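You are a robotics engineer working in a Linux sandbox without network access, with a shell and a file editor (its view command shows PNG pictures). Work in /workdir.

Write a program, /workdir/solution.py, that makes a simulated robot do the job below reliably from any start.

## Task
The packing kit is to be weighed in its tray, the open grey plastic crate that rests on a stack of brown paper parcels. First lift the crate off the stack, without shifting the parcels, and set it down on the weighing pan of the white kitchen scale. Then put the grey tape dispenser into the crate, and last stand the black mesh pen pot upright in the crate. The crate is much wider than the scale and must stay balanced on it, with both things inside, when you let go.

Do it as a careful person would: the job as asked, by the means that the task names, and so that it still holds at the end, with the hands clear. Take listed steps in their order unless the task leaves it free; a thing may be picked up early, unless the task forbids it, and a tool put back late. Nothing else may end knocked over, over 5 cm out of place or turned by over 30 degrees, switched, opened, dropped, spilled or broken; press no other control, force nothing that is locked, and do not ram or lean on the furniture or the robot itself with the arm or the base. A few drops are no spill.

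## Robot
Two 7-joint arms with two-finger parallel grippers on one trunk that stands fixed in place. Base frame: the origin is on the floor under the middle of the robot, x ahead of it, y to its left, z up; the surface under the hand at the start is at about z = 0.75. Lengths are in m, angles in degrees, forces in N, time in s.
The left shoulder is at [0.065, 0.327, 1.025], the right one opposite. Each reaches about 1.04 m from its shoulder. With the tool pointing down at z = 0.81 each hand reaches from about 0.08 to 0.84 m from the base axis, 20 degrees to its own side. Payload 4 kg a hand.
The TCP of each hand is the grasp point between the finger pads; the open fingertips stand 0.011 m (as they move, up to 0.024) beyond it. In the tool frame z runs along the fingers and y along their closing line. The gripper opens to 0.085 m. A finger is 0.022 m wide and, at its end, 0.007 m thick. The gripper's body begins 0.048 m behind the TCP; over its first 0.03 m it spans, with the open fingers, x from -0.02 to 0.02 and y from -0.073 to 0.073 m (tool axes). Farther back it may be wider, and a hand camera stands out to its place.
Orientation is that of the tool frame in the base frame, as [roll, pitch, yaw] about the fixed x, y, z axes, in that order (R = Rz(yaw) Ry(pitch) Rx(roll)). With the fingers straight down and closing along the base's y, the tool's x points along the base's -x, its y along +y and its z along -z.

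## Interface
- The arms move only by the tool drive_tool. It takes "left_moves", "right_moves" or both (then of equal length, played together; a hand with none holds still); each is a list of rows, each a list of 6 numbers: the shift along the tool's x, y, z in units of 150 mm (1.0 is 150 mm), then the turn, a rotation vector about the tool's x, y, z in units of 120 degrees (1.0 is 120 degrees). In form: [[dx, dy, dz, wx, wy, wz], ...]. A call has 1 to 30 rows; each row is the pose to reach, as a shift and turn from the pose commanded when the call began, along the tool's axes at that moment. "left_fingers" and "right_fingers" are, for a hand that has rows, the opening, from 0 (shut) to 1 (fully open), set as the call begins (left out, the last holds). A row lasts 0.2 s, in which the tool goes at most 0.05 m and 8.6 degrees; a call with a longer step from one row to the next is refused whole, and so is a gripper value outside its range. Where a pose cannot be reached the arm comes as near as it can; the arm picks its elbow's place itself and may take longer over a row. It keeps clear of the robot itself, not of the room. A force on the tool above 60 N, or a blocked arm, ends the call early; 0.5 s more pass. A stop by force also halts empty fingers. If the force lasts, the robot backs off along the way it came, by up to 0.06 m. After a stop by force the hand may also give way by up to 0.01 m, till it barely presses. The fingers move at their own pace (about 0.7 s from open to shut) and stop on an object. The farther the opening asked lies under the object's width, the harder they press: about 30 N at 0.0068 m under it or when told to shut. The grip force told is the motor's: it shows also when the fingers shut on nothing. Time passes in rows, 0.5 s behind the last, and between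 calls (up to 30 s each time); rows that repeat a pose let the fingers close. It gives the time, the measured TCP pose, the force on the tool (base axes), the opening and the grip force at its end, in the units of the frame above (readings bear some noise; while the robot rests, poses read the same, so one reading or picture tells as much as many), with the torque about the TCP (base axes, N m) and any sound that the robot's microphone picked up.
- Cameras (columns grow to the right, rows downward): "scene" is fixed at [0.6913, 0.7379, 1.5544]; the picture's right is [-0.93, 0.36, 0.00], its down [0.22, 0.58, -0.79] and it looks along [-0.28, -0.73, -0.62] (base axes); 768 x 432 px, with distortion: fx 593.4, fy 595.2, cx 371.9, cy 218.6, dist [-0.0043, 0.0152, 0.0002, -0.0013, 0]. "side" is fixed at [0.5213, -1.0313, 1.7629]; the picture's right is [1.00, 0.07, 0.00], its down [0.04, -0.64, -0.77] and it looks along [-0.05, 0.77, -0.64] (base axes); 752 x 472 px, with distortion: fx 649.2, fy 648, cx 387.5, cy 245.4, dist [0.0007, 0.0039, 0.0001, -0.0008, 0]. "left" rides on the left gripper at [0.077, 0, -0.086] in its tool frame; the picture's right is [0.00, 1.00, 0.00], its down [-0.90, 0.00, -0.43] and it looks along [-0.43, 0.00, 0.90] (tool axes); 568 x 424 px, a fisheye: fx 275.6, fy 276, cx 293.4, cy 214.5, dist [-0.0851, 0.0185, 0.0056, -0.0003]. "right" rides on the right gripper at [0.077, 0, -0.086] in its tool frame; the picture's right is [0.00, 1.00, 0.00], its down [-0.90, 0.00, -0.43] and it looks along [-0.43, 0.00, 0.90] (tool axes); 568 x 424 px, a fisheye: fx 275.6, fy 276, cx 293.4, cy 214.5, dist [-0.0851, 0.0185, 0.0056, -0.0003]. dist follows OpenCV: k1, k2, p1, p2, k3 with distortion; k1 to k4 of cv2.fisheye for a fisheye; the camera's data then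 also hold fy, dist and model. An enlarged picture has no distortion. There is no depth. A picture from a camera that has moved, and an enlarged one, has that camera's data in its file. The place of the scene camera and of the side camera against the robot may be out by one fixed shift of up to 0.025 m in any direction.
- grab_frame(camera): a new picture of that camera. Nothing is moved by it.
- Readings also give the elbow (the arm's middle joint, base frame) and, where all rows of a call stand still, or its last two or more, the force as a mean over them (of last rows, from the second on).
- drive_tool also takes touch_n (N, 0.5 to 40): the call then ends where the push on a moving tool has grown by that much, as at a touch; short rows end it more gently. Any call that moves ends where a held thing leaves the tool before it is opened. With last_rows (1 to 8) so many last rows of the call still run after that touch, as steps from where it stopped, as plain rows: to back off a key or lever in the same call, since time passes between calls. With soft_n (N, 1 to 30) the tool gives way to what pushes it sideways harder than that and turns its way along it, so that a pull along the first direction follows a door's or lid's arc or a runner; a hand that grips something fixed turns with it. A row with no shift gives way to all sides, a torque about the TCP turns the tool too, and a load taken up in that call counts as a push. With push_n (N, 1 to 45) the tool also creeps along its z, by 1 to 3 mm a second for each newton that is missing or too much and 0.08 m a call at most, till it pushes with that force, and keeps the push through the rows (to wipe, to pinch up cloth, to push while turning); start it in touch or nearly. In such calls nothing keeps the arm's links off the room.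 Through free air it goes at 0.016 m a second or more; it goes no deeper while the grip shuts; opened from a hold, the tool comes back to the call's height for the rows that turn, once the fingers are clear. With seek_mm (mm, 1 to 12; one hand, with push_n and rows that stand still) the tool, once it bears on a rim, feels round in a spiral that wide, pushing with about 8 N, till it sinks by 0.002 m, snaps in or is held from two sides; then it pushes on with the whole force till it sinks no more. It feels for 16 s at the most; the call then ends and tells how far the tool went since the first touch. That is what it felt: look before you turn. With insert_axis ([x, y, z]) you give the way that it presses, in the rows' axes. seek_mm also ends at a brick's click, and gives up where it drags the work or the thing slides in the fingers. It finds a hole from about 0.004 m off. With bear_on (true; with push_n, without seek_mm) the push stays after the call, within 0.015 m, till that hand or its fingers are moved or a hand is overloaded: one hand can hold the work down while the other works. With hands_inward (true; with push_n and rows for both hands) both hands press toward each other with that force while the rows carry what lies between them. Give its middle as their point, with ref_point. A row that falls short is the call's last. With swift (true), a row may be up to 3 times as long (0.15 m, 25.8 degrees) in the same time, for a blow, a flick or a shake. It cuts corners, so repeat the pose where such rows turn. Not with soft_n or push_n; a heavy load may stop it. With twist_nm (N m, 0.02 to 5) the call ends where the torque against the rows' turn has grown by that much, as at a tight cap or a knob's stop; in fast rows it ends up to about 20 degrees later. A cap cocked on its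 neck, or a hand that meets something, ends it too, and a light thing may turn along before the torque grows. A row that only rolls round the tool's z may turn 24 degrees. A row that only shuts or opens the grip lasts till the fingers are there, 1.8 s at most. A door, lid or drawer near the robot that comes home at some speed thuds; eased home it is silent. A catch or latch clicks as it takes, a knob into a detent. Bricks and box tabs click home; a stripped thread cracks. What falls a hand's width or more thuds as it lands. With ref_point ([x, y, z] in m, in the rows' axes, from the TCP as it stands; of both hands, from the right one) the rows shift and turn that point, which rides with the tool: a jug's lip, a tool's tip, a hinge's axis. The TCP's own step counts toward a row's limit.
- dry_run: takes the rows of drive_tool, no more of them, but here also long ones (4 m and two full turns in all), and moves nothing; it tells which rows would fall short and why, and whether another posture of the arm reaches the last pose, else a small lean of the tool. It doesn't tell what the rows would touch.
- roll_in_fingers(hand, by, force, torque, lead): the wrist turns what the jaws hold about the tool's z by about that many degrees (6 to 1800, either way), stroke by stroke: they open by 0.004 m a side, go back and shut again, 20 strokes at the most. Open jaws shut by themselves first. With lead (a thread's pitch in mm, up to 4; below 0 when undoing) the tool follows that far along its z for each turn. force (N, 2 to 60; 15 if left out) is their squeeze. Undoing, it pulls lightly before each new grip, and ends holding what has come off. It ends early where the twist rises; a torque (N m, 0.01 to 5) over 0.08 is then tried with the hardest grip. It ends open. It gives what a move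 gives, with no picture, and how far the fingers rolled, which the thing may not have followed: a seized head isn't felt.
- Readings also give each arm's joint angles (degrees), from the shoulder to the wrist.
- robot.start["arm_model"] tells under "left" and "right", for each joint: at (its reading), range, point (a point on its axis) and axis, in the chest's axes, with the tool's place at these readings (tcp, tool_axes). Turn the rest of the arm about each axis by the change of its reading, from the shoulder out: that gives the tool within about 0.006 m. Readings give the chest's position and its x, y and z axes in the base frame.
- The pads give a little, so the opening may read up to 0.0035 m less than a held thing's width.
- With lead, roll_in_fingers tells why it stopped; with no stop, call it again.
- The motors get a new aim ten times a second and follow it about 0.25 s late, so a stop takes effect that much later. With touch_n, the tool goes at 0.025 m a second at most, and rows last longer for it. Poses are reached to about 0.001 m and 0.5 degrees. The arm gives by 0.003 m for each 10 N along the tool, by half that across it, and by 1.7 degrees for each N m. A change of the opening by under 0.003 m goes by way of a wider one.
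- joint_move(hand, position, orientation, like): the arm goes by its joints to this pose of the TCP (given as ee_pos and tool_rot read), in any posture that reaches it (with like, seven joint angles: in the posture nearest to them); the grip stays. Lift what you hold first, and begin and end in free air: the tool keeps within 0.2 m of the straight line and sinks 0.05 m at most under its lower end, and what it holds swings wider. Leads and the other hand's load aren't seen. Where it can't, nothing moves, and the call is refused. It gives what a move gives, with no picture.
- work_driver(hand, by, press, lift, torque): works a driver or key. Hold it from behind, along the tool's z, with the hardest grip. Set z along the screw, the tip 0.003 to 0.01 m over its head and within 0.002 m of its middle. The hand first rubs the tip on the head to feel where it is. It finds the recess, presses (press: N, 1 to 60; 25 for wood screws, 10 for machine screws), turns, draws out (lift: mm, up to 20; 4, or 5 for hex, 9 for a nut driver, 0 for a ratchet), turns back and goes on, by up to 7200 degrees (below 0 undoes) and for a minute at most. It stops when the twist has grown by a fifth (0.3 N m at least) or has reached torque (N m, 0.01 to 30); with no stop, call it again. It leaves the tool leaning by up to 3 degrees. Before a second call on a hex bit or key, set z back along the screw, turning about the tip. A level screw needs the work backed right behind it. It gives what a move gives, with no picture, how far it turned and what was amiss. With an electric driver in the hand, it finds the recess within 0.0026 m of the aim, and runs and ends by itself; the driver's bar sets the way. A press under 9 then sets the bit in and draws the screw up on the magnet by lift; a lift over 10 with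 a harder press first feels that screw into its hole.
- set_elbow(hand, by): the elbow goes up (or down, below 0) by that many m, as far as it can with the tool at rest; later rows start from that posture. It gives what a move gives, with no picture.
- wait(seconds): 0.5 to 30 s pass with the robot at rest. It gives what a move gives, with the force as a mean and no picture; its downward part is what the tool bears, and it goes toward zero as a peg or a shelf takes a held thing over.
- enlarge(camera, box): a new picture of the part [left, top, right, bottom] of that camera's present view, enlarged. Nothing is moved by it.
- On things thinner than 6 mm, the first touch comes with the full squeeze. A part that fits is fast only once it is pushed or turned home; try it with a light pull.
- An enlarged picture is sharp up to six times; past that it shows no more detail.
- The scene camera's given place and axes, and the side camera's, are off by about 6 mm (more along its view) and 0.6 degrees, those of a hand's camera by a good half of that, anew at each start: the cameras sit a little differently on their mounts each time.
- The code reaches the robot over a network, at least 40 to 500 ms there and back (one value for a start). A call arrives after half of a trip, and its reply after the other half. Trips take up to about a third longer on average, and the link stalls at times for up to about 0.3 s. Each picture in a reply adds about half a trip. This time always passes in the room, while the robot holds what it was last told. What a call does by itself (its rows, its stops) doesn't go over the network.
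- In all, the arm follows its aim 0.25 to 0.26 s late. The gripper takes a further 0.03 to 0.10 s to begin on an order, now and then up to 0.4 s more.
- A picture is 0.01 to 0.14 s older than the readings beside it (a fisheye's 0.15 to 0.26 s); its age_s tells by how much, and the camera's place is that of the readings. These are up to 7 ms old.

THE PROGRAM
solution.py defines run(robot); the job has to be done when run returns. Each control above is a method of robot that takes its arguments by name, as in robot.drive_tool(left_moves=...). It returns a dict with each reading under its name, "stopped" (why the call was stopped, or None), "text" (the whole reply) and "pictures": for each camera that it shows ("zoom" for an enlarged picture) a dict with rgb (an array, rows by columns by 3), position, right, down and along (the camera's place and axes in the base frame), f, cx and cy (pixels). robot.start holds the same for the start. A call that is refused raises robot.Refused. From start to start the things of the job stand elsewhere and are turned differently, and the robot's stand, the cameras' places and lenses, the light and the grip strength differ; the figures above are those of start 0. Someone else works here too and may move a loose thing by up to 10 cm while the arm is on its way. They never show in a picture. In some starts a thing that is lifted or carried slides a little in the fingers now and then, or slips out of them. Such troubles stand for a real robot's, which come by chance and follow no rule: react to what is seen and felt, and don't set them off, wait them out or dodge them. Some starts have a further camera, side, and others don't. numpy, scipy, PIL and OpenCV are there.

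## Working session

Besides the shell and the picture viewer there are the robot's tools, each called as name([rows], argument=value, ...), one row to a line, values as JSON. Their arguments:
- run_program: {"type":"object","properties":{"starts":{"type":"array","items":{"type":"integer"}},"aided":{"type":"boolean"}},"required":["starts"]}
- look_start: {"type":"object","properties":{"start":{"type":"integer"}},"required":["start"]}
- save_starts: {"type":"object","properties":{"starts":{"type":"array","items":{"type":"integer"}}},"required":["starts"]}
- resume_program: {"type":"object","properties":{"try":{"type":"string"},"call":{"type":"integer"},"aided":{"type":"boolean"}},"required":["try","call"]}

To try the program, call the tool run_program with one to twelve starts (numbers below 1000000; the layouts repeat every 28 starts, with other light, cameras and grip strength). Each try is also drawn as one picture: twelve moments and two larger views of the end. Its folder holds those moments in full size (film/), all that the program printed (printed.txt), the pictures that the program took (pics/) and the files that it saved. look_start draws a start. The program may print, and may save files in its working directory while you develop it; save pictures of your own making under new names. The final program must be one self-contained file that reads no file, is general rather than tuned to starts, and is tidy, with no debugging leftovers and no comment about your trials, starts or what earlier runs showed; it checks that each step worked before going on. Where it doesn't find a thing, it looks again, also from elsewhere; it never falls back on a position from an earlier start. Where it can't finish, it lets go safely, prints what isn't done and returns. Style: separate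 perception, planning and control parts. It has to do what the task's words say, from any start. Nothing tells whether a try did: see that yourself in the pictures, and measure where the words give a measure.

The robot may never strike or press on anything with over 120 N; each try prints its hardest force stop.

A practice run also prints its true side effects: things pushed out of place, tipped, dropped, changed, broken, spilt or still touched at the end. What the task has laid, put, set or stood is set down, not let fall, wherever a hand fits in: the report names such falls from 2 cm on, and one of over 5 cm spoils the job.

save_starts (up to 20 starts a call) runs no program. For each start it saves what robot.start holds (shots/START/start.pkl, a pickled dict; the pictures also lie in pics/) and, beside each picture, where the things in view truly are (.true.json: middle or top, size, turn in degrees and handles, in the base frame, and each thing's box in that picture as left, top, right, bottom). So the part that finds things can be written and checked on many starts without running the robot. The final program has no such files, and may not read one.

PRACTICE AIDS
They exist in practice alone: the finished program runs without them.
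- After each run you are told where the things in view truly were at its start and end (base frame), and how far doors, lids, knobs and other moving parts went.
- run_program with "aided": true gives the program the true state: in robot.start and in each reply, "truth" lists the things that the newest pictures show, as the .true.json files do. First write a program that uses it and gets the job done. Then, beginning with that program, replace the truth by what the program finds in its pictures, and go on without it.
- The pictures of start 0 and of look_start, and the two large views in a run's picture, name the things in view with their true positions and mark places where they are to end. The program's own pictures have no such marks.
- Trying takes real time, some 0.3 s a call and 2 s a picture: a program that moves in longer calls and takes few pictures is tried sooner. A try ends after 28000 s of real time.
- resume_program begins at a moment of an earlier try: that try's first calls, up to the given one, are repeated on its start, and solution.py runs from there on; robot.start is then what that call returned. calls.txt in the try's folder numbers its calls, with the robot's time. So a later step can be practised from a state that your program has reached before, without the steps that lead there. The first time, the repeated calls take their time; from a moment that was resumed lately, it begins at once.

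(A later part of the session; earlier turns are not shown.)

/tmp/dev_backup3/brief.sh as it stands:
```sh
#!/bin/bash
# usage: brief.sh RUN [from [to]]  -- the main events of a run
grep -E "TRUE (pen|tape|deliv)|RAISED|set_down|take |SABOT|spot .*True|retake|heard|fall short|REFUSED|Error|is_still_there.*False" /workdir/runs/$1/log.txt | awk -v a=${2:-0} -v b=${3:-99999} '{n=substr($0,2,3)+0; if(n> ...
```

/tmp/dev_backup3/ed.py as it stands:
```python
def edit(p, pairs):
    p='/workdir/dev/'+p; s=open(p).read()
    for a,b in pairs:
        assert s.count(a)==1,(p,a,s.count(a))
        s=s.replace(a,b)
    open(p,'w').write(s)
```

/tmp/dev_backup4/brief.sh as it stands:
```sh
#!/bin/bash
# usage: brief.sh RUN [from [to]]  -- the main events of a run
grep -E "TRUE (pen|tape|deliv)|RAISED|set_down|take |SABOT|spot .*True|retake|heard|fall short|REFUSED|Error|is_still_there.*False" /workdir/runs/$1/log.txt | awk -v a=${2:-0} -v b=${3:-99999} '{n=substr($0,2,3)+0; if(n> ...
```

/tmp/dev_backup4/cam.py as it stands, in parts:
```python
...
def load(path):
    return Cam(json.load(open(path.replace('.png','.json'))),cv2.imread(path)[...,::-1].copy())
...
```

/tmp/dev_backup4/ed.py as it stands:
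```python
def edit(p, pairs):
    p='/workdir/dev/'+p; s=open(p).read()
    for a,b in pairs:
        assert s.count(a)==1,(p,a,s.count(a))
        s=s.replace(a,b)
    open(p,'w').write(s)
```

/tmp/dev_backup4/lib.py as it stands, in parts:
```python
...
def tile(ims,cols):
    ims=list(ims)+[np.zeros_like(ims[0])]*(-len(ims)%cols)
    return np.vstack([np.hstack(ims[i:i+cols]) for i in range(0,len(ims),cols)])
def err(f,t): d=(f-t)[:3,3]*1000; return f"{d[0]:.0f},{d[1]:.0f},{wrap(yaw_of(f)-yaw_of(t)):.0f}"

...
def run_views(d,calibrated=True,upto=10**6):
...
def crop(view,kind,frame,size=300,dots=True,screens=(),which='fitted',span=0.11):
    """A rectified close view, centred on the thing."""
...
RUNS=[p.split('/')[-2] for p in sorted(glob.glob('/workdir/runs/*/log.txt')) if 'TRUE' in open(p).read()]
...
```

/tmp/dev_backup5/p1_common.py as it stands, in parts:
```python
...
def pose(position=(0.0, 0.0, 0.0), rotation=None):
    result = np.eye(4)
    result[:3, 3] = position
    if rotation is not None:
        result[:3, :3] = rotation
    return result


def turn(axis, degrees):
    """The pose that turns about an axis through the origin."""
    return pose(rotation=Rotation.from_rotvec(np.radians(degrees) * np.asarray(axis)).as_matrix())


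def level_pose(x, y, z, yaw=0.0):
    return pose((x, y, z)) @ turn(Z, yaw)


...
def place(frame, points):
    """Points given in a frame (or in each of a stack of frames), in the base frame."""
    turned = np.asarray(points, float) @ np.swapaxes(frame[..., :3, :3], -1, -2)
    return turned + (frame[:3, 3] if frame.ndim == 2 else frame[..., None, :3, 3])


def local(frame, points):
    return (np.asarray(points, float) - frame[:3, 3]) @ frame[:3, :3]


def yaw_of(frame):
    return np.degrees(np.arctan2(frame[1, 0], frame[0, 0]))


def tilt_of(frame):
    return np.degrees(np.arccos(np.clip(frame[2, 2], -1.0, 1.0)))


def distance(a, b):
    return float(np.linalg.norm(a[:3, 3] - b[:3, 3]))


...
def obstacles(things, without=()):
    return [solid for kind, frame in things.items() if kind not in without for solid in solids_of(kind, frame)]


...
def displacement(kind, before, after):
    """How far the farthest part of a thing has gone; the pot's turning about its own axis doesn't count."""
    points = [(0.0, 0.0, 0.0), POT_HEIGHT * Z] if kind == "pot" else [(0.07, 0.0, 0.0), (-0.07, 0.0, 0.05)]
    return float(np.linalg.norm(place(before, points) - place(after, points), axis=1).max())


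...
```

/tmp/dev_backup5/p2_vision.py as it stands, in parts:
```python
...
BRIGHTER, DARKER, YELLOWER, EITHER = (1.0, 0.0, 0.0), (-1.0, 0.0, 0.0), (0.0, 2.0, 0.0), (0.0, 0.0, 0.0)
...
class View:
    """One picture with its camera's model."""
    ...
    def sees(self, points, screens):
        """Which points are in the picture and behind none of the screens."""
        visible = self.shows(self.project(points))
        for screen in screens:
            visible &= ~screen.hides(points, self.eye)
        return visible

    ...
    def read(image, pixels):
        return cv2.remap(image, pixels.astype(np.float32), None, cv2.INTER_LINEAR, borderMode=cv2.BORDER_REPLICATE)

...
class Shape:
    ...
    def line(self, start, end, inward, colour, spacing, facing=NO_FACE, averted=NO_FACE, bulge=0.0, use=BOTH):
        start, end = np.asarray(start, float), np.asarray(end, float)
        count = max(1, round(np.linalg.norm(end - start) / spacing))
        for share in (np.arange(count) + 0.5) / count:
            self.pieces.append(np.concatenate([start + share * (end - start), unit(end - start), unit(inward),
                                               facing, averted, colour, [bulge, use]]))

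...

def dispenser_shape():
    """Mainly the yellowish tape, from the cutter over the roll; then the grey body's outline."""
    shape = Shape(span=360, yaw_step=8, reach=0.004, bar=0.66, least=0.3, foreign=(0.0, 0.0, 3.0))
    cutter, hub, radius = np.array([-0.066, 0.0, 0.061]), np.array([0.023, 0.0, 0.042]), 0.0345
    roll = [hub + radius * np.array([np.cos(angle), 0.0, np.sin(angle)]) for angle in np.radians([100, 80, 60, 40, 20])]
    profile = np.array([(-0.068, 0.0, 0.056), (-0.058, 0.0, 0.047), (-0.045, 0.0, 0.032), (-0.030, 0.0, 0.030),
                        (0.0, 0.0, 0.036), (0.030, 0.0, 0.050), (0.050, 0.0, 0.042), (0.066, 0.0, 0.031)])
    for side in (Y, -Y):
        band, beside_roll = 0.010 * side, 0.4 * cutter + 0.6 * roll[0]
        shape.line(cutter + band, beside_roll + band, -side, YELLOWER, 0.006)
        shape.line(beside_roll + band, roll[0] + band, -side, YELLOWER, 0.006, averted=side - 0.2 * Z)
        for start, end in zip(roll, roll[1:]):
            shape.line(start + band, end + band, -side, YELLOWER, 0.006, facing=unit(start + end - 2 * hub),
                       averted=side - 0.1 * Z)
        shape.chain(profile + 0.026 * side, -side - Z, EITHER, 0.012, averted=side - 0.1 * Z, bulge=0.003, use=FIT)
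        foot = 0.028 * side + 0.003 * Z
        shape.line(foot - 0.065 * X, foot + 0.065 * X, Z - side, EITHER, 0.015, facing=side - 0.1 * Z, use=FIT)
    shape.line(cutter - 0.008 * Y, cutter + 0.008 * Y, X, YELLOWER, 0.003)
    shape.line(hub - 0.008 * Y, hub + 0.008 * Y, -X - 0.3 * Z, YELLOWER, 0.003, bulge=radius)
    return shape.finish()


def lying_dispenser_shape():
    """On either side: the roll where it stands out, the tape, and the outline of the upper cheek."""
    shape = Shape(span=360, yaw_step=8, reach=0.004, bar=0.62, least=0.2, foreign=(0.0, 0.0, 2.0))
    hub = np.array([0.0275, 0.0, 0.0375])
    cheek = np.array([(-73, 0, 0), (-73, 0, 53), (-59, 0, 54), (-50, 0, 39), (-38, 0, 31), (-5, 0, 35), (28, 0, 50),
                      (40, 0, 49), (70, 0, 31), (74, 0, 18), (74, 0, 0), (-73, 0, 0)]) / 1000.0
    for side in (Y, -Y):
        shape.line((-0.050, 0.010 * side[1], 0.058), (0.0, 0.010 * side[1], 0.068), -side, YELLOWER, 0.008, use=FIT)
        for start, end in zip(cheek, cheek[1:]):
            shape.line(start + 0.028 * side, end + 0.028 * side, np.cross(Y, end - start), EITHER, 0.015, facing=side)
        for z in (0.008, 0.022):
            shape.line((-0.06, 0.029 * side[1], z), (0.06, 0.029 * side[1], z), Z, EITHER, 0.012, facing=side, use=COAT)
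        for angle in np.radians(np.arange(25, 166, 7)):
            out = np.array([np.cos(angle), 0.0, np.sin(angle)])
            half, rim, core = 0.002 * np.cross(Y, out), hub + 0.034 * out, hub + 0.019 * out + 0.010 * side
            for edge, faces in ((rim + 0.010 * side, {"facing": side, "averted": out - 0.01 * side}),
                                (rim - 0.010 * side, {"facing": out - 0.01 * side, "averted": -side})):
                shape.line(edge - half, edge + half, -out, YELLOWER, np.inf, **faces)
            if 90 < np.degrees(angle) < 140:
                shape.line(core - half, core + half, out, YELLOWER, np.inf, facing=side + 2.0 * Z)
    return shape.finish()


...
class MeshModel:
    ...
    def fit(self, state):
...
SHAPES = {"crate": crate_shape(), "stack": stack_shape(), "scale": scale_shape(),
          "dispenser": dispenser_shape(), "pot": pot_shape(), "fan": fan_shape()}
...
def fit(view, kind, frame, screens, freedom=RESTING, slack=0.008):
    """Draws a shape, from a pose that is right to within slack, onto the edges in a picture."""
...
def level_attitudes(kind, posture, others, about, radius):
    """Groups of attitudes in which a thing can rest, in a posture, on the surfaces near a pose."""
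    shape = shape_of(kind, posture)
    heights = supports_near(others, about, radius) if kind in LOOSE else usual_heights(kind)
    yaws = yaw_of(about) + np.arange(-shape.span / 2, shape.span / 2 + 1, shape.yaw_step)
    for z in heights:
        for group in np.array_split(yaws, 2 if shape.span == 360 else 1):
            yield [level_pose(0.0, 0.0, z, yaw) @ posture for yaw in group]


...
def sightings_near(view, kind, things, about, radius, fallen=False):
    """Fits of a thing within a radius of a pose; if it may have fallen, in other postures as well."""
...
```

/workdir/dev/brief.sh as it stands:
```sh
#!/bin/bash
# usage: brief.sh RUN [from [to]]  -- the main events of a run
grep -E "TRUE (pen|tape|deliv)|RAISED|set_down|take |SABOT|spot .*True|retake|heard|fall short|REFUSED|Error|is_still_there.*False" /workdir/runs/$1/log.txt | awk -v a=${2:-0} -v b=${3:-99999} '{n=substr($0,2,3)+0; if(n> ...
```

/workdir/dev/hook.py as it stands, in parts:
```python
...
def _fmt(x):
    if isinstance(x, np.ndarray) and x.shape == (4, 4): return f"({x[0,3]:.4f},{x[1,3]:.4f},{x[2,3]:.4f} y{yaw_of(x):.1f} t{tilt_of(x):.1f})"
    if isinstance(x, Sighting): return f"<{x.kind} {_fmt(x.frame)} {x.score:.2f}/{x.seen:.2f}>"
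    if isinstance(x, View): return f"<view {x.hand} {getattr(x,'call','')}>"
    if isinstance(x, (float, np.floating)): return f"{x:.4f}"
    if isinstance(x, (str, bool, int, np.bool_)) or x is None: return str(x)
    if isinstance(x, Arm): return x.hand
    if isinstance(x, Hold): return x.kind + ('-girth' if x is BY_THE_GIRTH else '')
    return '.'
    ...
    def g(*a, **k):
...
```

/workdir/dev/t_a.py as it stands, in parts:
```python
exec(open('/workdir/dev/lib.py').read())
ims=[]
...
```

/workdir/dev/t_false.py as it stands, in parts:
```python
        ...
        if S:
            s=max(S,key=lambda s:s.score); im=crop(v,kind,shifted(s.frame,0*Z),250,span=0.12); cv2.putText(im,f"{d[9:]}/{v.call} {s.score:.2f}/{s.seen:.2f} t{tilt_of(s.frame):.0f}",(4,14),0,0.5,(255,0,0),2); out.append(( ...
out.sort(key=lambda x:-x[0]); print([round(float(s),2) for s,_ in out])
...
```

run_program(starts=[3,7,13], aided=true)

```text
start 3: the program ran to its end; ended at 545 s after 205 calls; force stops 0; side effects: tape dispenser tipped; picture: runs/028_start3/film.png
truly, at the start (base frame, m): delivery crate middle [0.46, 0.35, 0.92], turned -90.0 degrees; kitchen scale pan top [0.508, -0.05, 0.768], turned -90.0 degrees; tape dispenser middle [0.504, -0.406, 0.786], turned 90.0 degrees; crate top [0.46, 0.35, 0.872], turned -90.0 degrees; pen pot middle [0.9, 0.179, 0.799], turned -75.0 degrees; wrapped pack of box blanks middle [0.46, 0.35, 0.832], turned -90.0 degrees; kitchen scale tare button middle [0.404, -0.105, 0.769], slid to -0.0 (shut 0.0, open 0.002); kitchen scale middle [0.49, -0.05, 0.759], turned -90.0 degrees; wrapped pack of box blanks middle [0.46, 0.35, 0.777], turned -90.0 degrees; desk fan vanes middle [0.843, -0.04, 1.015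], turned to -0.0 degrees (shut 0.0, open 180.0); top green box blank tuck flap middle [0.648, 0.413, 0.758], turned to -0.1 degrees (shut 90.0, open 0.0); green box blank tuck flap middle [0.645, 0.419, 0.754], turned to 0.0 degrees (shut 90.0, open 0.0); order card middle [0.6, -0.3, 0.75], turned -88.0 degrees; top green box blank left dust flap middle [0.72, 0.325, 0.758], turned to 0.0 degrees (shut 90.0, open 0.0); top green box blank lid middle [0.718, 0.414, 0.758], turned to 0.0 degrees (shut 90.0, open 0.0)
truly, at the end (base frame, m): delivery crate middle [0.558, -0.05, 0.828], turned -81.0 degrees; kitchen scale pan top [0.508, -0.05, 0.768], turned -90.0 degrees; tape dispenser middle [0.518, -0.085, 0.809], turned 120.0 degrees; crate top [0.558, -0.05, 0.78], turned -81.0 degrees; pen pot middle [0.542, 0.051, 0.829], turned -47.0 degrees; wrapped pack of box blanks middle [0.46, 0.351, 0.832], turned -90.0 degrees; wrapped pack of box blanks middle [0.46, 0.35, 0.777], turned -90.0 degrees
truly, parts that move: kitchen scale tare button slides from 0 (shut) to 2 (open) mm: -0 at the start, -0 to -0 on the way, -0 at the end; desk fan vanes turns from 0 (shut) to 180 (open) degrees: -0 at the start, -0 to -0 on the way, -0 at the end; top green box blank tuck flap turns from 90 (shut) to 0 (open) degrees: -0.1 at the start, -0.1 to -0.1 on the way, -0.1 at the end; green box blank tuck flap turns from 90 (shut) to 0 (open) degrees: 0 at the start, 0 to 0 on the way, 0 at the end; top green box blank left dust flap turns from 90 (shut) to 0 (open) degrees: 0 at the start, 0 to 0 on the way, 0 at the end; top green box blank lid turns from 90 (shut) to 0 (open) degrees: 0 at the start, 0 to 0 on the way, 0 at the end; green box blank right dust flap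 turns from 90 (shut) to 0 (open) degrees: -0 at the start, -0 to -0 on the way, -0 at the end; top green box blank right dust flap turns from 90 (shut) to 0 (open) degrees: -0 at the start, -0 to -0 on the way, -0 at the end
Setback: SABOTAGE slip 0.
Setback: the crate has moved.
The dispenser is set aside first.
The crate goes back onto the parcels for now: the dispenser is too close to it.
The dispenser is set aside first.
Done: the kit stands in its crate on the scale.

start 7: the program ran to its end; ended at 356 s after 141 calls; force stops 0; side effects: none; picture: runs/028_start7/film.png
truly, at the start (base frame, m): delivery crate middle [0.51, 0.25, 0.92], turned -90.0 degrees; kitchen scale pan top [0.558, -0.15, 0.768], turned -90.0 degrees; tape dispenser middle [0.485, -0.454, 0.786], turned 175.0 degrees; crate top [0.51, 0.25, 0.872], turned -90.0 degrees; pen pot middle [0.77, 0.066, 0.799], turned 53.0 degrees; wrapped pack of box blanks middle [0.51, 0.25, 0.832], turned -90.0 degrees; kitchen scale tare button middle [0.454, -0.205, 0.769], slid to -0.0 (shut 0.0, open 0.002); kitchen scale middle [0.54, -0.15, 0.759], turned -90.0 degrees; wrapped pack of box blanks middle [0.51, 0.25, 0.777], turned -90.0 degrees
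truly, at the end (base frame, m): delivery crate middle [0.609, -0.151, 0.828], turned -81.0 degrees; kitchen scale pan top [0.558, -0.15, 0.768], turned -90.0 degrees; tape dispenser middle [0.566, -0.187, 0.816], turned 135.0 degrees; crate top [0.609, -0.151, 0.78], turned -81.0 degrees; pen pot middle [0.594, -0.066, 0.829], turned 136.0 degrees
truly, parts that move: kitchen scale tare button slides from 0 (shut) to 2 (open) mm: -0 at the start, -0 to -0 on the way, -0 at the end; desk fan vanes turns from 0 (shut) to 180 (open) degrees: -0 at the start, -0 to -0 on the way, -0 at the end; top green box blank left dust flap turns from 90 (shut) to 0 (open) degrees: 0 at the start, 0 to 0 on the way, 0 at the end; top green box blank tuck flap turns from 90 (shut) to 0 (open) degrees: -0.1 at the start, -0.1 to -0.1 on the way, -0.1 at the end; green box blank tuck flap turns from 90 (shut) to 0 (open) degrees: 0 at the start, 0 to 0 on the way, 0 at the end; green box blank tuck flap turns from 90 (shut) to 0 (open) degrees: -0 at the start, -0 to -0 on the way, -0 at the end; top green box blank lid turns from 90 (shut) to 0 (open) degrees: 0 at the start, 0 to 0 on the way, 0 at the end; green box blank tuck flap turns from 90 (shut) to 0 (open) degrees: 0 at the start, 0 to 0 on the way, 0 at the end
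The pot is set aside first.
Setback: SABOTAGE slip 0.
Done: the kit stands in its crate on the scale.

start 13: the program ran to its end; ended at 522 s after 225 calls; force stops 0; side effects: tape dispenser was dropped, not set down; tape dispenser was let fall 12 cm into its place; picture: runs/028_start13/film.png
truly, at the start (base frame, m): delivery crate middle [0.51, 0.25, 0.92], turned -90.0 degrees; kitchen scale pan top [0.558, -0.15, 0.768], turned -90.0 degrees; tape dispenser middle [0.477, -0.59, 0.786], turned -94.0 degrees; crate top [0.51, 0.25, 0.872], turned -90.0 degrees; pen pot middle [0.794, 0.124, 0.799], turned 162.0 degrees; wrapped pack of box blanks middle [0.51, 0.25, 0.832], turned -90.0 degrees; kitchen scale tare button middle [0.454, -0.205, 0.769], slid to -0.0 (shut 0.0, open 0.002); wrapped pack of box blanks middle [0.51, 0.25, 0.777], turned -90.0 degrees; kitchen scale middle [0.54, -0.15, 0.759], turned -90.0 degrees
truly, at the end (base frame, m): delivery crate middle [0.609, -0.151, 0.828], turned -80.0 degrees; kitchen scale pan top [0.558, -0.15, 0.768], turned -90.0 degrees; tape dispenser middle [0.572, -0.187, 0.816], turned -90.0 degrees; crate top [0.609, -0.151, 0.78], turned -80.0 degrees; pen pot middle [0.576, -0.053, 0.829], turned 161.0 degrees
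truly, parts that move: kitchen scale tare button slides from 0 (shut) to 2 (open) mm: -0 at the start, -0 to -0 on the way, -0 at the end; desk fan vanes turns from 0 (shut) to 180 (open) degrees: -0 at the start, -0 to -0 on the way, -0 at the end; green box blank tuck flap turns from 90 (shut) to 0 (open) degrees: 0 at the start, 0 to 0 on the way, 0 at the end; top green box blank tuck flap turns from 90 (shut) to 0 (open) degrees: -0.1 at the start, -0.1 to -0.1 on the way, -0.1 at the end; top green box blank right dust flap turns from 90 (shut) to 0 (open) degrees: -0 at the start, -0 to -0 on the way, -0 at the end; green box blank right dust flap turns from 90 (shut) to 0 (open) degrees: -0 at the start, -0 to -0 on the way, -0 at the end; green box blank right dust flap turns from 90 (shut) to 0 (open) degrees: -0 at the start, -0 to -0 on the way, -0 at the end; top green box blank lid turns from 90 (shut) to 0 (open) degrees: 0 at the start, 0 to 0 on the way, 0 at the end
Setback: SABOTAGE slip 0.
The crate goes back onto the parcels for now: the dispenser may be leaning on it.
Setback: the dispenser is nowhere to be seen.
Setback: the dispenser has moved.
Done: the kit stands in its crate on the scale.
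```

```bash
cd /workdir/dev; ./brief.sh 028_start13 40 | head -40; echo; ./brief.sh 028_start3 45 | grep -v "TRUE deliv" | head -30
```

```text
[ 45 119.8] set_down (0.570,-0.188,0.780 y-90.0 t0.0)
[ 49 130.1] SABOTAGE dispenser ['right'] 6 8 (0.570,-0.188,0.915 y-90.0 t0.0)
[ 50 131.1] ! ['heard: thud']
[ 52 134.9] bring_thing RAISED Slip('SABOTAGE slip 0')
[ 58 144.0] TRUE tape dispenser [0.573, -0.185, 0.816] -91.0 0
[ 73 188.8] find RAISED Setback('the dispenser is nowhere to be seen')
[ 74 188.8] take crate
[ 82 208.6] set_down (0.506,0.250,0.860 y0.4 t0.0)
[ 84 214.6] TRUE delivery crate [0.609, -0.154, 0.949] -80.0 0
[ 84 214.6] TRUE tape dispenser [0.575, -0.186, 0.937] -91.0 0
[ 86 217.8] TRUE delivery crate [0.552, 0.047, 0.952] -85.0 2
[ 86 217.8] TRUE tape dispenser [0.516, 0.018, 0.939] -96.0 2
[ 88 220.9] TRUE delivery crate [0.504, 0.246, 0.948] -89.0 1
[ 88 220.9] TRUE tape dispenser [0.465, 0.22, 0.935] -100.0 1
[103 249.4] TRUE delivery crate [0.504, 0.247, 0.92] -89.0 0
[103 249.4] TRUE tape dispenser [0.464, 0.221, 0.908] -100.0 0
[124 309.8] spot dispenser -> True 4.1s
[125 309.8] take crate
[133 330.4] set_down (0.611,-0.149,0.768 y10.0 t0.0)
[135 332.8] TRUE delivery crate [0.505, 0.246, 0.95] -89.0 1
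[135 332.8] TRUE tape dispenser [0.466, 0.22, 0.938] -100.0 1
[137 336.1] TRUE delivery crate [0.557, 0.045, 0.95] -85.0 0
[137 336.1] TRUE tape dispenser [0.52, 0.016, 0.937] -95.0 0
[139 339.2] TRUE delivery crate [0.608, -0.151, 0.949] -80.0 1
[139 339.2] TRUE tape dispenser [0.573, -0.183, 0.936] -91.0 1
[164 381.8] TRUE delivery crate [0.608, -0.153, 0.828] -80.0 0
[164 381.8] TRUE tape dispenser [0.574, -0.186, 0.816] -91.0 0
[173 392.8] spot dispenser -> True 7.8s
[174 392.8] take dispenser
[176 407.9] confirm <view right 176> dispenser RAISED Setback('the dispenser has moved')
[177 407.9] take dispenser
[183 421.3] set_down (0.570,-0.188,0.780 y-90.0 t0.0)
[195 445.1] TRUE delivery crate [0.609, -0.151, 0.828] -80.0 0
[195 445.1] TRUE tape dispenser [0.572, -0.187, 0.816] -90.0 0
[198 454.5] take pot
[205 470.2] set_down (0.576,-0.050,0.780 y0.0 t0.0)
[214 497.9] TRUE pen pot [0.576, -0.053, 0.829] 161.0 0

[ 48 145.8] set_down (0.518,-0.084,0.780 y90.0 t0.0)
[ 50 151.9] SABOTAGE dispenser ['right'] 8 10 (0.509,-0.281,0.915 y89.7 t0.0)
[ 53 157.1] bring_thing RAISED Slip('SABOTAGE slip 0')
[ 59 167.4] TRUE tape dispenser [0.391, -0.274, 0.779] 134.0 90
[ 59 167.4] confirm <view right 59> crate RAISED Setback('the crate has moved')
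[ 65 176.2] spot dispenser -> True 6.6s
[ 77 219.0] set_aside RAISED Stuck('there is no way to set the dispenser aside')
[ 78 219.0] take crate
[ 86 243.2] set_down (0.456,0.351,0.860 y0.5 t0.0)
[108 286.0] take dispenser
[113 307.4] set_down (0.431,-0.417,0.779 y120.0 t90.0)
[124 328.1] TRUE tape dispenser [0.4, -0.434, 0.779] 120.0 90
[125 328.1] take crate
[133 347.8] set_down (0.560,-0.047,0.768 y9.0 t0.0)
[157 393.3] take dispenser
[162 415.0] set_down (0.549,-0.066,0.809 y120.0 t90.0)
[174 448.5] TRUE tape dispenser [0.518, -0.085, 0.809] 120.0 90
[177 461.8] take pot
[184 479.3] set_down (0.542,0.055,0.780 y30.0 t0.0)
[193 508.9] TRUE pen pot [0.542, 0.051, 0.829] -47.0 0
```

```bash
cd /workdir/runs; ls 028_start13; grep -il "side effect" 028_start13/* 2>/dev/null; cd ../dev; ./brief.sh 028_start7 60 | grep -v "TRUE deliv" | grep -A8 SABOT; sed -n '/^\[ 5[89]/,/^\[ 73/p' ../runs/028_start13/log.txt | cut -c1-170 | head -40
```

```text
calls.txt
film
film.png
log.txt
pics
printed.txt
record.pkl
solution.py
[ 78 190.0] SABOTAGE dispenser ['right'] 5 10 (0.482,-0.453,0.818 y174.9 t0.0)
[ 81 194.8] bring_thing RAISED Slip('SABOTAGE slip 0')
[ 87 205.1] TRUE tape dispenser [0.484, -0.449, 0.786] 174.0 0
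[ 90 210.0] spot dispenser -> True 4.3s
[ 91 210.0] take dispenser
[ 98 234.5] set_down (0.566,-0.186,0.780 y135.0 t0.0)
[109 265.4] TRUE tape dispenser [0.566, -0.187, 0.816] 135.0 0
[112 279.1] take pot
[119 295.3] set_down (0.592,-0.060,0.780 y90.0 t0.0)
[128 323.5] TRUE pen pot [0.594, -0.066, 0.829] 136.0 0
[ 58  144.0]       TRUE tape dispenser [0.573, -0.185, 0.816] -91.0 0
[ 58  144.0]   track <view right 58> crate -> <crate (0.6071,-0.1520,0.7680 y10.2 t0.0) 0.76/0.35> 
[ 58  144.0]   recognise <view right 58> crate (0.6093,-0.1504,0.7680 y10.2 t0.0) 0.1300 -> <crate (0.6071,-0.1520,0.7680 y10.2 t0.0) 0.76/0.35> 
[ 58  144.0]  confirm <view right 58> crate -> None 
[ 58  144.0] find dispenser
[ 58  144.0]  spot dispenser -> False 
[ 58  144.0]  look_at 
[ 58  144.0]   rest left
[ 60  147.3]   look right
[ 61  147.3]  spot dispenser -> False 8.1s
[ 61  147.3]  look_at 
[ 61  147.3]   rest left
[ 63  158.3]   look right
[ 64  158.3]  spot dispenser -> False 5.4s
[ 64  158.3]  look_at 
[ 64  158.3]   rest left
[ 66  167.7]   look right
[ 67  167.7]  spot dispenser -> False 7.3s
[ 67  167.7]  look_at 
[ 67  167.7]   rest left
[ 69  179.6]   look right
[ 70  179.6]  spot dispenser -> False 5.0s
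[ 70  179.6]  look_at 
[ 70  179.6]   rest left
[ 72  188.8]   look right
[ 73  188.8]  spot dispenser -> False 4.1s
```

```bash
cd /workdir/dev; cat > /tmp/v2.py <<'EOF'
exec(open('/workdir/dev/lib.py').read())
V=[v for v in run_views('028_start13') if 58<=v.call<=176 and 'dispenser' in v.true and v.true['dispenser'][2,3]<0.89]
ims=[]
for v in V:
    f=v.true['dispenser']; scr=obstacles(v.known,without=('dispenser',))
    if distance(v.frame,f)>0.55 or v.sees(place(f,SHAPES['dispenser'].points),scr).mean()<0.7: continue
    s=fit(v,'dispenser',f,scr)
    things={k:x for k,x in v.known.items() if k!='dispenser'}
    r=[x for x in sightings_near(v,'dispenser',things,f,0.1) if displacement('dispenser',x.frame,f)<0.02]
    print(v.call,round(distance(v.frame,f),2),f"fit {s.score:.2f}/{s.seen:.2f}",[f"{x.score:.2f}" for x in r])
    t=crop(v,'dispenser',f,250,dots=False); cv2.putText(t,f"{v.call} {s.score:.2f}",(5,15),0,0.5,(0,255,255)); ims.append(t)
cv2.imwrite('/tmp/v2.png',tile(ims[:15],5))
EOF
python3 /tmp/v2.py
```

```text
58 0.32 fit 0.74/0.53 ['0.74']
61 0.35 fit 0.68/0.56 ['0.68']
64 0.47 fit 0.72/0.45 ['0.72']
77 0.32 fit 0.66/0.39 ['0.66']
78 0.27 fit 0.60/0.44 ['0.60']
81 0.28 fit 0.74/0.44 ['0.74', '0.74']
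103 0.31 fit 0.80/0.66 []
124 0.37 fit 0.76/0.48 ['0.76', '0.76']
128 0.31 fit 0.79/0.47 ['0.78']
129 0.27 fit 0.78/0.58 ['0.78']
132 0.27 fit 0.69/0.36 ['0.70', '0.60']
164 0.35 fit 0.70/0.44 ['0.70', '0.70']
167 0.31 fit 0.70/0.58 []
170 0.31 fit 0.73/0.60 []
173 0.35 fit 0.75/0.55 []
176 0.21 fit 0.83/0.65 []
```

View /tmp/v2.png

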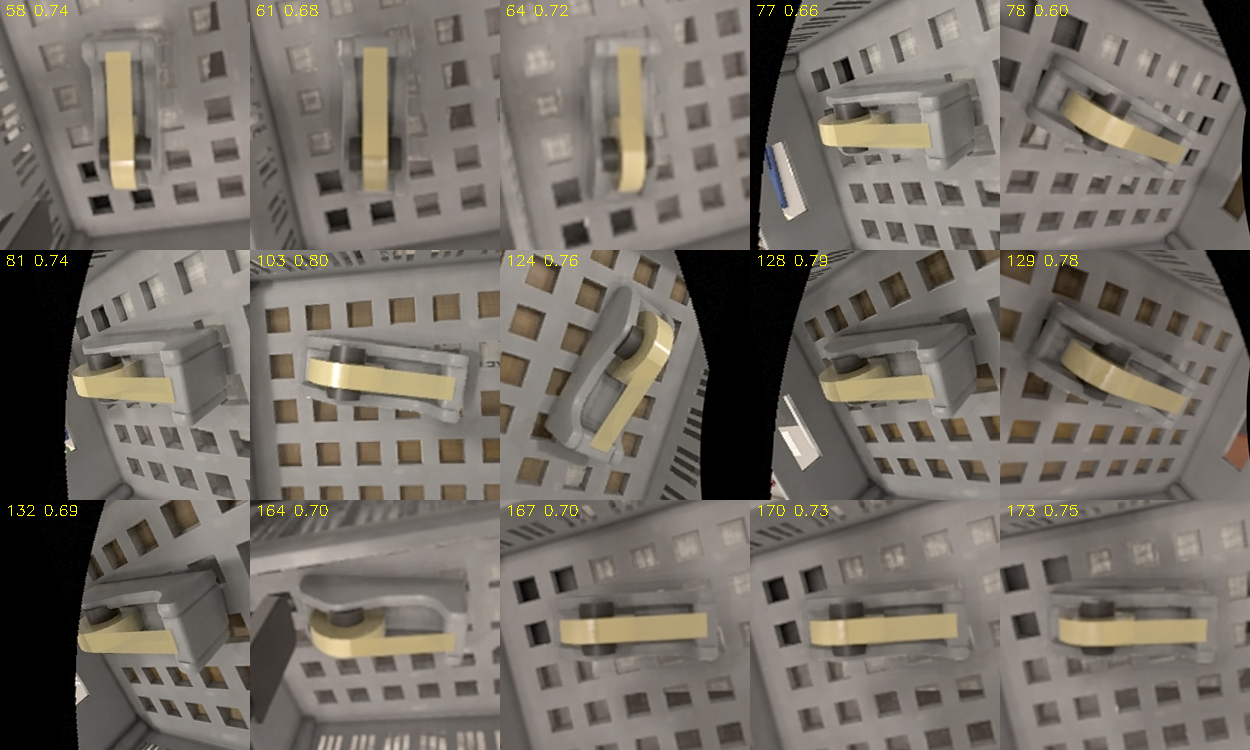

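```bash
cd /workdir/dev; cat > /tmp/v3.py <<'EOF'
exec(open('/workdir/dev/lib.py').read())
V=[v for v in run_views('028_start13') if v.call in (58,61,64,103,167,170,173,176)]
for v in V:
    f=v.true['dispenser']; things={k:x for k,x in v.known.items() if k!='dispenser'}
    t=time.time()
    r=sorted(sightings_near(v,'dispenser',things,level_pose(*(v.eye+0.15*v.frame[:3,2]),yaw_of(f)),0.5,True),key=lambda s:-s.merit)[:3]
    print(v.call,f"{time.time()-t:.1f}s",[f"{x.score:.2f}/{x.seen:.2f} {err(x.frame,f)} t{tilt_of(x.frame):.0f}" for x in r])
EOF
python3 /tmp/v3.py; sed -i 's/np.array_split(yaws, 2 if shape.span == 360 else 1)/np.array_split(yaws, 3 if shape.span == 360 else 1)/' p2_vision.py; echo; python3 /tmp/v3.py
```

```text
58 4.8s ['0.74/0.53 0,0,-0 t0', '0.59/0.43 3,42,176 t0', '0.57/0.43 2,28,-2 t0']
61 6.8s ['0.60/0.49 0,11,180 t0', '0.60/0.49 0,11,180 t0', '0.58/0.18 89,-220,95 t99']
64 5.7s ['0.72/0.45 -1,0,1 t0', '0.63/0.40 -2,11,-178 t0', '0.63/0.40 -2,11,-178 t0']
103 5.5s ['0.65/0.53 3,11,-180 t0', '0.65/0.53 3,11,-180 t0', '0.54/0.44 5,25,-0 t0']
167 5.2s ['0.63/0.52 1,13,-180 t0', '0.63/0.52 1,13,-180 t0', '0.51/0.42 1,32,-1 t0']
170 5.3s ['0.66/0.54 1,13,-180 t0', '0.66/0.54 1,13,-180 t0', '0.52/0.16 82,-206,100 t97']
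173 7.4s ['0.75/0.56 2,1,1 t0', '0.69/0.51 -0,13,-179 t0', '0.69/0.51 -0,13,-179 t0']
176 6.3s ['0.61/0.50 1,6,-180 t0', '0.61/0.50 1,6,-180 t0', '0.51/0.42 2,38,178 t0']

58 6.9s ['0.74/0.53 0,0,-0 t0', '0.59/0.43 3,42,176 t0', '0.59/0.43 3,42,176 t0']
61 7.2s ['0.68/0.56 -0,0,-0 t0', '0.60/0.49 0,11,180 t0', '0.60/0.49 0,11,180 t0']
64 5.9s ['0.72/0.45 -1,0,1 t0', '0.63/0.40 -2,11,-178 t0', '0.63/0.40 -2,11,-178 t0']
103 7.0s ['0.80/0.66 1,-0,0 t0', '0.65/0.53 3,11,-180 t0', '0.65/0.53 3,11,-180 t0']
167 6.4s ['0.70/0.58 1,2,0 t0', '0.63/0.52 1,13,-180 t0', '0.63/0.52 1,13,-180 t0']
170 6.0s ['0.73/0.60 2,2,1 t0', '0.66/0.54 1,13,-180 t0', '0.66/0.54 1,13,-180 t0']
173 7.5s ['0.76/0.56 2,1,1 t0', '0.69/0.51 -0,13,-179 t0', '0.69/0.51 -0,13,-179 t0']
176 6.1s ['0.83/0.65 1,1,0 t0', '0.61/0.50 1,6,-180 t0', '0.61/0.50 1,6,-180 t0']
```

```bash
cd /workdir/dev; cat > /tmp/v3.py <<'EOF'
exec(open('/workdir/dev/lib.py').read())
V=[v for v in run_views('028_start13') if v.call in (58,61,64,103,167,176)]
for v in V:
    f=v.true['dispenser']; things={k:x for k,x in v.known.items() if k!='dispenser'}
    out=[]
    for k in (1,3,5,30,58,61,63,120,181):
        r=max(sightings_near(v,'dispenser',things,level_pose(*(v.eye+0.15*v.frame[:3,2]),yaw_of(f)+k),0.35),key=lambda s:s.merit)
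        out.append(f"{r.score:.2f}"+('' if displacement('dispenser',r.frame,f)<0.01 else '!'))
    print(v.call,out)
EOF
python3 /tmp/v3.py
```

```text
58 ['0.74', '0.74', '0.74', '0.74', '0.74', '0.74', '0.74', '0.74', '0.74']
61 ['0.68', '0.68', '0.68', '0.68', '0.68', '0.69', '0.68', '0.68', '0.68']
64 ['0.72', '0.72', '0.72', '0.72', '0.72', '0.72', '0.72', '0.72', '0.72']
103 ['0.80', '0.80', '0.80', '0.80', '0.80', '0.80', '0.80', '0.80', '0.80']
167 ['0.70', '0.70', '0.70', '0.70', '0.70', '0.70', '0.70', '0.70', '0.70']
176 ['0.82', '0.82', '0.83', '0.82', '0.82', '0.83', '0.83', '0.83', '0.83']
```

```bash
cd /workdir/dev; cat > /tmp/v4.py <<'EOF'
exec(open('/workdir/dev/lib.py').read())
seen=set()
for d in RUNS[::-1]:
    st=d.split('start')[1]
    if st in seen: continue
    try: V=run_views(d)
    except Exception as e: continue
    out=[]
    for v in V:
        f=v.true.get('dispenser')
        if f is None or not 0.77<f[2,3]<0.79 or not 0.28<distance(v.frame,f)<0.5: continue
        scr=obstacles(v.known,without=('dispenser',))
        if v.sees(place(f,SHAPES['dispenser'].points),scr).mean()<0.9: continue
        s=fit(v,'dispenser',f,scr); g=fit(v,'dispenser',f@pose((-0.011,0,0))@turn(Z,180),scr)
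        out.append(f"{s.score:.2f}/{g.score:.2f}")
    if out: seen.add(st); print(d,' '.join(out[:5]),flush=True)
    del V
EOF
timeout 550 python3 /tmp/v4.py
```

```text
028_start7 0.72/0.53 0.72/0.60
028_start13 0.74/0.55 0.68/0.61 0.72/0.63 0.66/0.51 0.70/0.38
027_start17 0.80/0.45 0.74/0.68
026_start5 0.81/0.53 0.73/0.68
026_start21 0.70/0.47 0.79/0.45 0.68/0.60
026_start14 0.74/0.58 0.78/0.68
025_start8 0.65/0.41 0.78/0.50 0.72/0.70
025_start4 0.71/0.36 0.76/0.61 0.68/0.62
025_start23 0.70/0.43 0.70/0.43 0.75/0.62 0.67/0.28 0.76/0.67
025_start19 0.77/0.63 0.73/0.52 0.73/0.62
025_start12 0.67/0.52 0.68/0.59
024_start9 0.64/0.52 0.86/0.45 0.78/0.63
024_start16 0.74/0.58 0.76/0.54
024_start11 0.67/0.57 0.74/0.46 0.69/0.68
023_start25 0.67/0.41 0.72/0.52 0.63/0.58
023_start24 0.73/0.37 0.75/0.62 0.76/0.54 0.82/0.62
023_start20 0.74/0.45 0.68/0.63
018_start22 0.73/0.38 0.73/0.66
017_start3 0.64/0.56 0.75/0.48 0.75/0.68
016_start2 0.63/0.51 0.72/0.43 0.72/0.70
016_start1 0.77/0.47 0.67/0.58 0.68/0.71 0.74/0.55 0.69/0.66
015_start6 0.64/0.34 0.73/0.52 0.78/0.56
015_start10 0.75/0.60 0.85/0.61
013_start18 0.69/0.40 0.65/0.54 0.73/0.60
012_start15 0.78/0.67 0.79/0.67
012_start0 0.70/0.50 0.72/0.41 0.75/0.65
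```

```bash
cd /workdir/dev; cat > /tmp/mk_disp.py <<'EOF'
exec(open('/workdir/dev/lib.py').read())
seen=set(); data=[]
for d in RUNS[::-1]:
    st=d.split('start')[1]
    if st in seen: continue
    try: V=run_views(d)
    except Exception as e: continue
    n={0:0,1:0}
    for v in V:
        f=v.true.get('dispenser')
        if f is None or f[2,3]>0.79 or distance(v.frame,f)>0.55: continue
        inside=int(f[2,3]>0.77)
        scr=obstacles(v.known,without=('dispenser',))
        if v.sees(place(f,SHAPES['dispenser'].points),scr).mean()<0.8 or n[inside]>=4: continue
        n[inside]+=1
        p=dict(v.picture); p['rgb']=cv2.imencode('.png',p['rgb'])[1]
        data.append((d,v.call,v.hand,p,v.tool,v.frame,f,v.known,inside))
    seen.add(st); del V
pickle.dump(data,open('/tmp/disp.pkl','wb')); print(len(data))
EOF
timeout 550 python3 /tmp/mk_disp.py
cat > t_disp.py <<'EOF'
exec(open('/workdir/dev/lib.py').read())
data=pickle.load(open('/tmp/disp.pkl','rb')); R={0:[],1:[]}
for d,call,hand,p,tool,frame,f,known,inside in data:
    p=dict(p,rgb=cv2.imdecode(p['rgb'],1)); v=View(hand,p,tool,0.085); v.frame=frame; v.doubt=np.zeros(6)
    scr=obstacles(known,without=('dispenser',))
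    s=fit(v,'dispenser',f,scr); g=fit(v,'dispenser',f@pose((-0.011,0,0))@turn(Z,180),scr)
    R[inside].append((s.score,g.score,s.merit/max(g.merit,0.01),1000*distance(s.frame,f),s.seen))
for k,r in R.items():
    r=np.array(r); print('crate' if k else 'table',len(r))
    for name,c in zip(('true','flip','ratio','err','seen'),r.T): print('  ',name,np.round(np.percentile(c,[0,5,25,50,75,95,100]),2))
EOF
python3 t_disp.py
python3 - <<'EOF'
import os; os.chdir('/workdir/dev')
exec(open('ed.py').read())
edit('p2_vision.py',[('''        foot = 0.028 * side + 0.003 * Z
''','''        for end in (X, -X):
            shape.line(hub + 0.012 * side, hub + 0.021 * side, end, DARKER, 0.003, facing=side + 0.1 * Z,
                       averted=side - 0.7 * Z, bulge=0.015)
        foot = 0.028 * side + 0.003 * Z
''')])
EOF
python3 t_disp.py
```

```text
165
table 79
   true [0.68 0.7  0.77 0.83 0.89 0.93 0.94]
   flip [0.35 0.39 0.5  0.56 0.61 0.73 0.77]
   ratio [1.16 1.2  1.67 1.89 2.08 2.74 3.55]
   err [ 0.4   0.62  1.59  2.68  4.01  6.14 10.05]
   seen [0.33 0.38 0.47 0.54 0.7  0.76 0.77]
crate 86
   true [0.62 0.65 0.7  0.73 0.78 0.86 0.89]
   flip [0.34 0.38 0.47 0.56 0.61 0.68 0.7 ]
   ratio [1.03 1.13 1.35 1.63 1.98 2.65 2.8 ]
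   err [0.22 0.48 1.55 2.39 3.31 4.49 4.93]
   seen [0.36 0.39 0.45 0.51 0.62 0.7  0.73]
table 79
   true [0.66 0.69 0.74 0.8  0.85 0.89 0.9 ]
   flip [0.28 0.37 0.46 0.53 0.57 0.66 0.73]
   ratio [1.16 1.31 1.73 1.96 2.21 2.96 3.52]
   err [0.24 0.75 1.9  2.88 4.47 7.18 9.75]
   seen [0.29 0.34 0.44 0.52 0.64 0.69 0.69]
crate 86
   true [0.57 0.63 0.67 0.71 0.77 0.84 0.87]
   flip [0.31 0.36 0.43 0.53 0.57 0.62 0.65]
   ratio [1.11 1.18 1.37 1.74 2.11 2.73 3.01]
   err [0.06 0.86 1.66 2.75 3.91 4.9  6.44]
   seen [0.35 0.37 0.42 0.48 0.57 0.64 0.67]
```

```bash
cd /workdir/dev; cat > /tmp/v5.py <<'EOF'
exec(open('/workdir/dev/lib.py').read())
data=pickle.load(open('/tmp/disp.pkl','rb')); ims=[]
for d,call,hand,p,tool,frame,f,known,inside in data:
    e=local(f,frame[:3,3])
    if abs(e[1])>0.3*e[2] or np.linalg.norm(e)>0.36: continue
    p=dict(p,rgb=cv2.imdecode(p['rgb'],1)); v=View(hand,p,tool,0.085); v.frame=frame; v.doubt=np.zeros(6)
    s=fit(v,'dispenser',f,obstacles(known,without=('dispenser',)))
    ims.append(crop(v,'dispenser',s.frame,330,span=0.09))
print(len(ims))
cv2.imwrite('/tmp/v5.png',tile(ims[::max(1,len(ims)//8)][:8],4))
EOF
python3 /tmp/v5.py
```

```text
69
```

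View /tmp/v5.png

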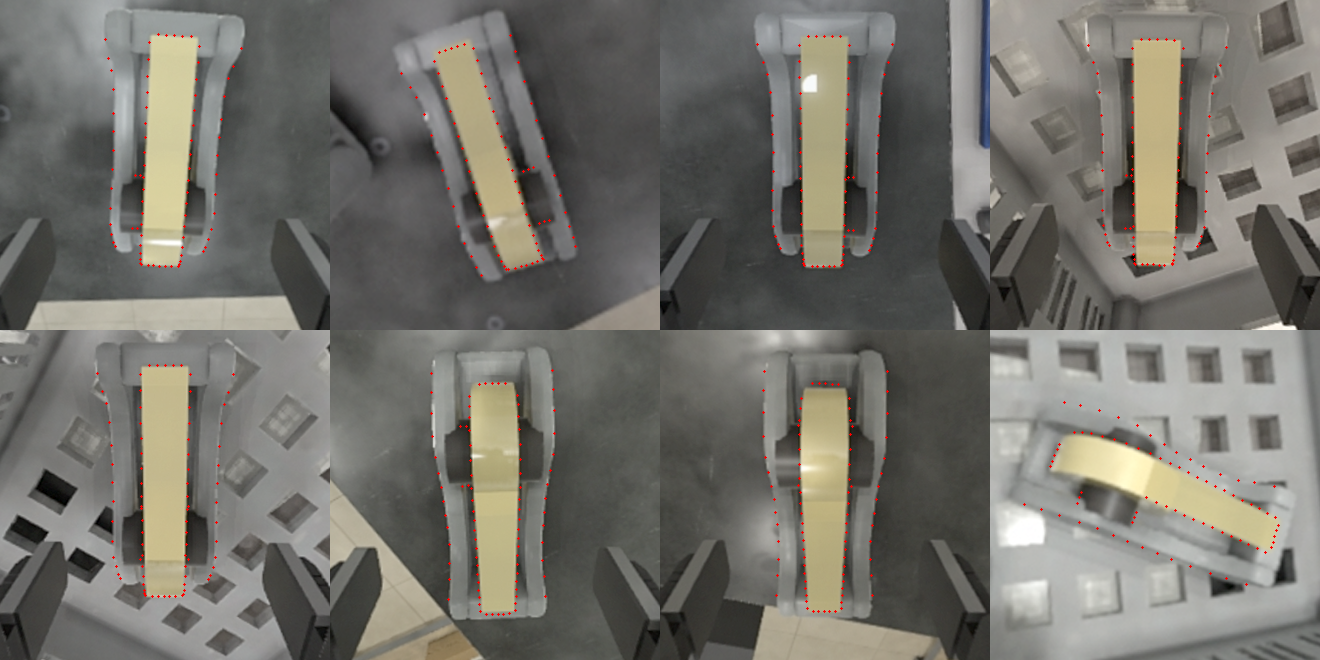

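```bash
cd /workdir/dev; cp /tmp/dev_backup5/p2_vision.py /tmp/p2_old.py; cat > /tmp/v6.py <<'EOF'
exec(open('/workdir/dev/lib.py').read())
import inspect
src=open('/tmp/p2_old.py').read(); src=src[src.index('def dispenser_shape'):src.index('def lying_dispenser_shape')]
data=pickle.load(open('/tmp/disp.pkl','rb')); D=[]
for d,call,hand,p,tool,frame,f,known,inside in data[::2]:
    p=dict(p,rgb=cv2.imdecode(p['rgb'],1)); v=View(hand,p,tool,0.085); v.frame=frame; v.doubt=np.zeros(6); del v.soft
    D.append((v,f,obstacles(known,without=('dispenser',)),inside))
def test(extra,label):
    exec(src.replace("        foot = 0.028",extra+"        foot = 0.028"),globals()); SHAPES['dispenser']=dispenser_shape()
    R=[]
    for v,f,scr,inside in D:
        s=fit(v,'dispenser',f,scr); g=fit(v,'dispenser',f@pose((-0.011,0,0))@turn(Z,180),scr)
        R.append((inside,s.score,g.score,s.merit/max(g.merit,0.01),1000*distance(s.frame,f)))
    R=np.array(R); c=R[R[:,0]==1]; t=R[R[:,0]==0]
    print(label,'crate',np.round(np.percentile(c[:,1],[5,50]),2),'flip',np.round(np.percentile(c[:,2],[50,95]),2),'ratio',np.round(np.percentile(c[:,3],[5,25]),2),'table',np.round(np.percentile(t[:,1],[5,50]),2),'err',R[:,4].mean().round(2),flush=True)
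test('','none')
for x,z,r in ((0.0275,0.0375,0.017),(0.026,0.039,0.016),(0.025,0.040,0.017),(0.026,0.039,0.018)):
    test(f'''        h=np.array([{x},0,{z}])
        for end in (X, -X): shape.line(h + 0.012 * side, h + 0.020 * side, end, DARKER, 0.004, facing=side + 0.1 * Z, averted=side - 0.7 * Z, bulge={r})
''',(x,z,r))
for y,z in ((0.023,0.05),(0.024,0.05),(0.025,0.05),(0.024,0.054)):
    test(f'''        shape.line(np.array([0.014,0,{z}]) + {y} * side, np.array([0.036,0,{z}]) + {y} * side, -side, DARKER, 0.004, facing=0.5*Z-side, averted=-side-0.5*Z)
''',(y,z))
EOF
python3 /tmp/v6.py
```

```text
none crate [0.64 0.73] flip [0.57 0.68] ratio [1.11 1.23] table [0.69 0.84] err 2.55
(0.0275, 0.0375, 0.017) crate [0.62 0.72] flip [0.55 0.65] ratio [1.13 1.34] table [0.68 0.81] err 2.48
(0.026, 0.039, 0.016) crate [0.63 0.72] flip [0.54 0.64] ratio [1.17 1.36] table [0.68 0.81] err 2.44
(0.025, 0.04, 0.017) crate [0.62 0.72] flip [0.54 0.64] ratio [1.14 1.31] table [0.69 0.82] err 2.75
(0.026, 0.039, 0.018) crate [0.62 0.72] flip [0.55 0.65] ratio [1.12 1.28] table [0.68 0.82] err 2.72
(0.023, 0.05) crate [0.63 0.75] flip [0.51 0.6 ] ratio [1.41 1.53] table [0.7  0.84] err 2.5
(0.024, 0.05) crate [0.64 0.75] flip [0.51 0.61] ratio [1.38 1.53] table [0.7  0.82] err 2.5
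(0.025, 0.05) crate [0.62 0.71] flip [0.52 0.61] ratio [1.24 1.45] table [0.69 0.81] err 2.53
(0.024, 0.054) crate [0.65 0.74] flip [0.52 0.6 ] ratio [1.31 1.49] table [0.7  0.81] err 2.53
```

```bash
cd /workdir/dev; python3 - <<'EOF'
exec(open('ed.py').read())
edit('p2_vision.py',[('''        for end in (X, -X):
            shape.line(hub + 0.012 * side, hub + 0.021 * side, end, DARKER, 0.003, facing=side + 0.1 * Z,
                       averted=side - 0.7 * Z, bulge=0.015)
''','''        spool_end = np.array([0.025, 0.0, 0.050]) + 0.023 * side
        shape.line(spool_end - 0.011 * X, spool_end + 0.011 * X, -side, DARKER, 0.004, facing=0.5 * Z - side,
                   averted=-side - 0.5 * Z)
'''),('''then the grey body's outline."""''','''then the dark spool and the grey body."""''')])
EOF
python3 t_disp.py; python3 /tmp/v3.py; ls t_*.py
```

```text
table 79
   true [0.68 0.72 0.77 0.83 0.88 0.91 0.93]
   flip [0.35 0.39 0.46 0.51 0.55 0.63 0.67]
   ratio [1.21 1.49 1.83 2.11 2.39 3.08 3.67]
   err [0.4  0.62 1.59 2.68 3.97 6.03 9.76]
   seen [0.29 0.34 0.44 0.57 0.72 0.76 0.77]
crate 86
   true [0.62 0.65 0.71 0.75 0.8  0.85 0.88]
   flip [0.34 0.38 0.44 0.5  0.55 0.6  0.63]
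   ratio [1.31 1.43 1.66 1.94 2.14 2.6  3.12]
   err [0.06 0.42 1.57 2.38 3.27 4.1  4.93]
   seen [0.34 0.37 0.45 0.52 0.64 0.71 0.74]
58 ['0.77', '0.77', '0.77', '0.77', '0.77', '0.77', '0.77', '0.77', '0.77']
61 ['0.70', '0.70', '0.70', '0.70', '0.70', '0.70', '0.70', '0.70', '0.70']
64 ['0.75', '0.75', '0.75', '0.75', '0.75', '0.75', '0.75', '0.75', '0.75']
103 ['0.79', '0.79', '0.79', '0.79', '0.79', '0.79', '0.79', '0.79', '0.79']
167 ['0.73', '0.73', '0.73', '0.73', '0.73', '0.73', '0.73', '0.73', '0.73']
176 ['0.83', '0.83', '0.83', '0.83', '0.83', '0.83', '0.83', '0.83', '0.83']
t_a.py
t_aside.py
t_b.py
t_bare.py
t_c.py
t_crate.py
t_d.py
t_dims.py
t_disp.py
t_dist.py
t_e.py
t_false.py
t_fan.py
t_lying.py
t_mask.py
t_mesh.py
t_pick.py
t_plan.py
t_pot.py
t_rec.py
t_start.py
t_survey.py
```

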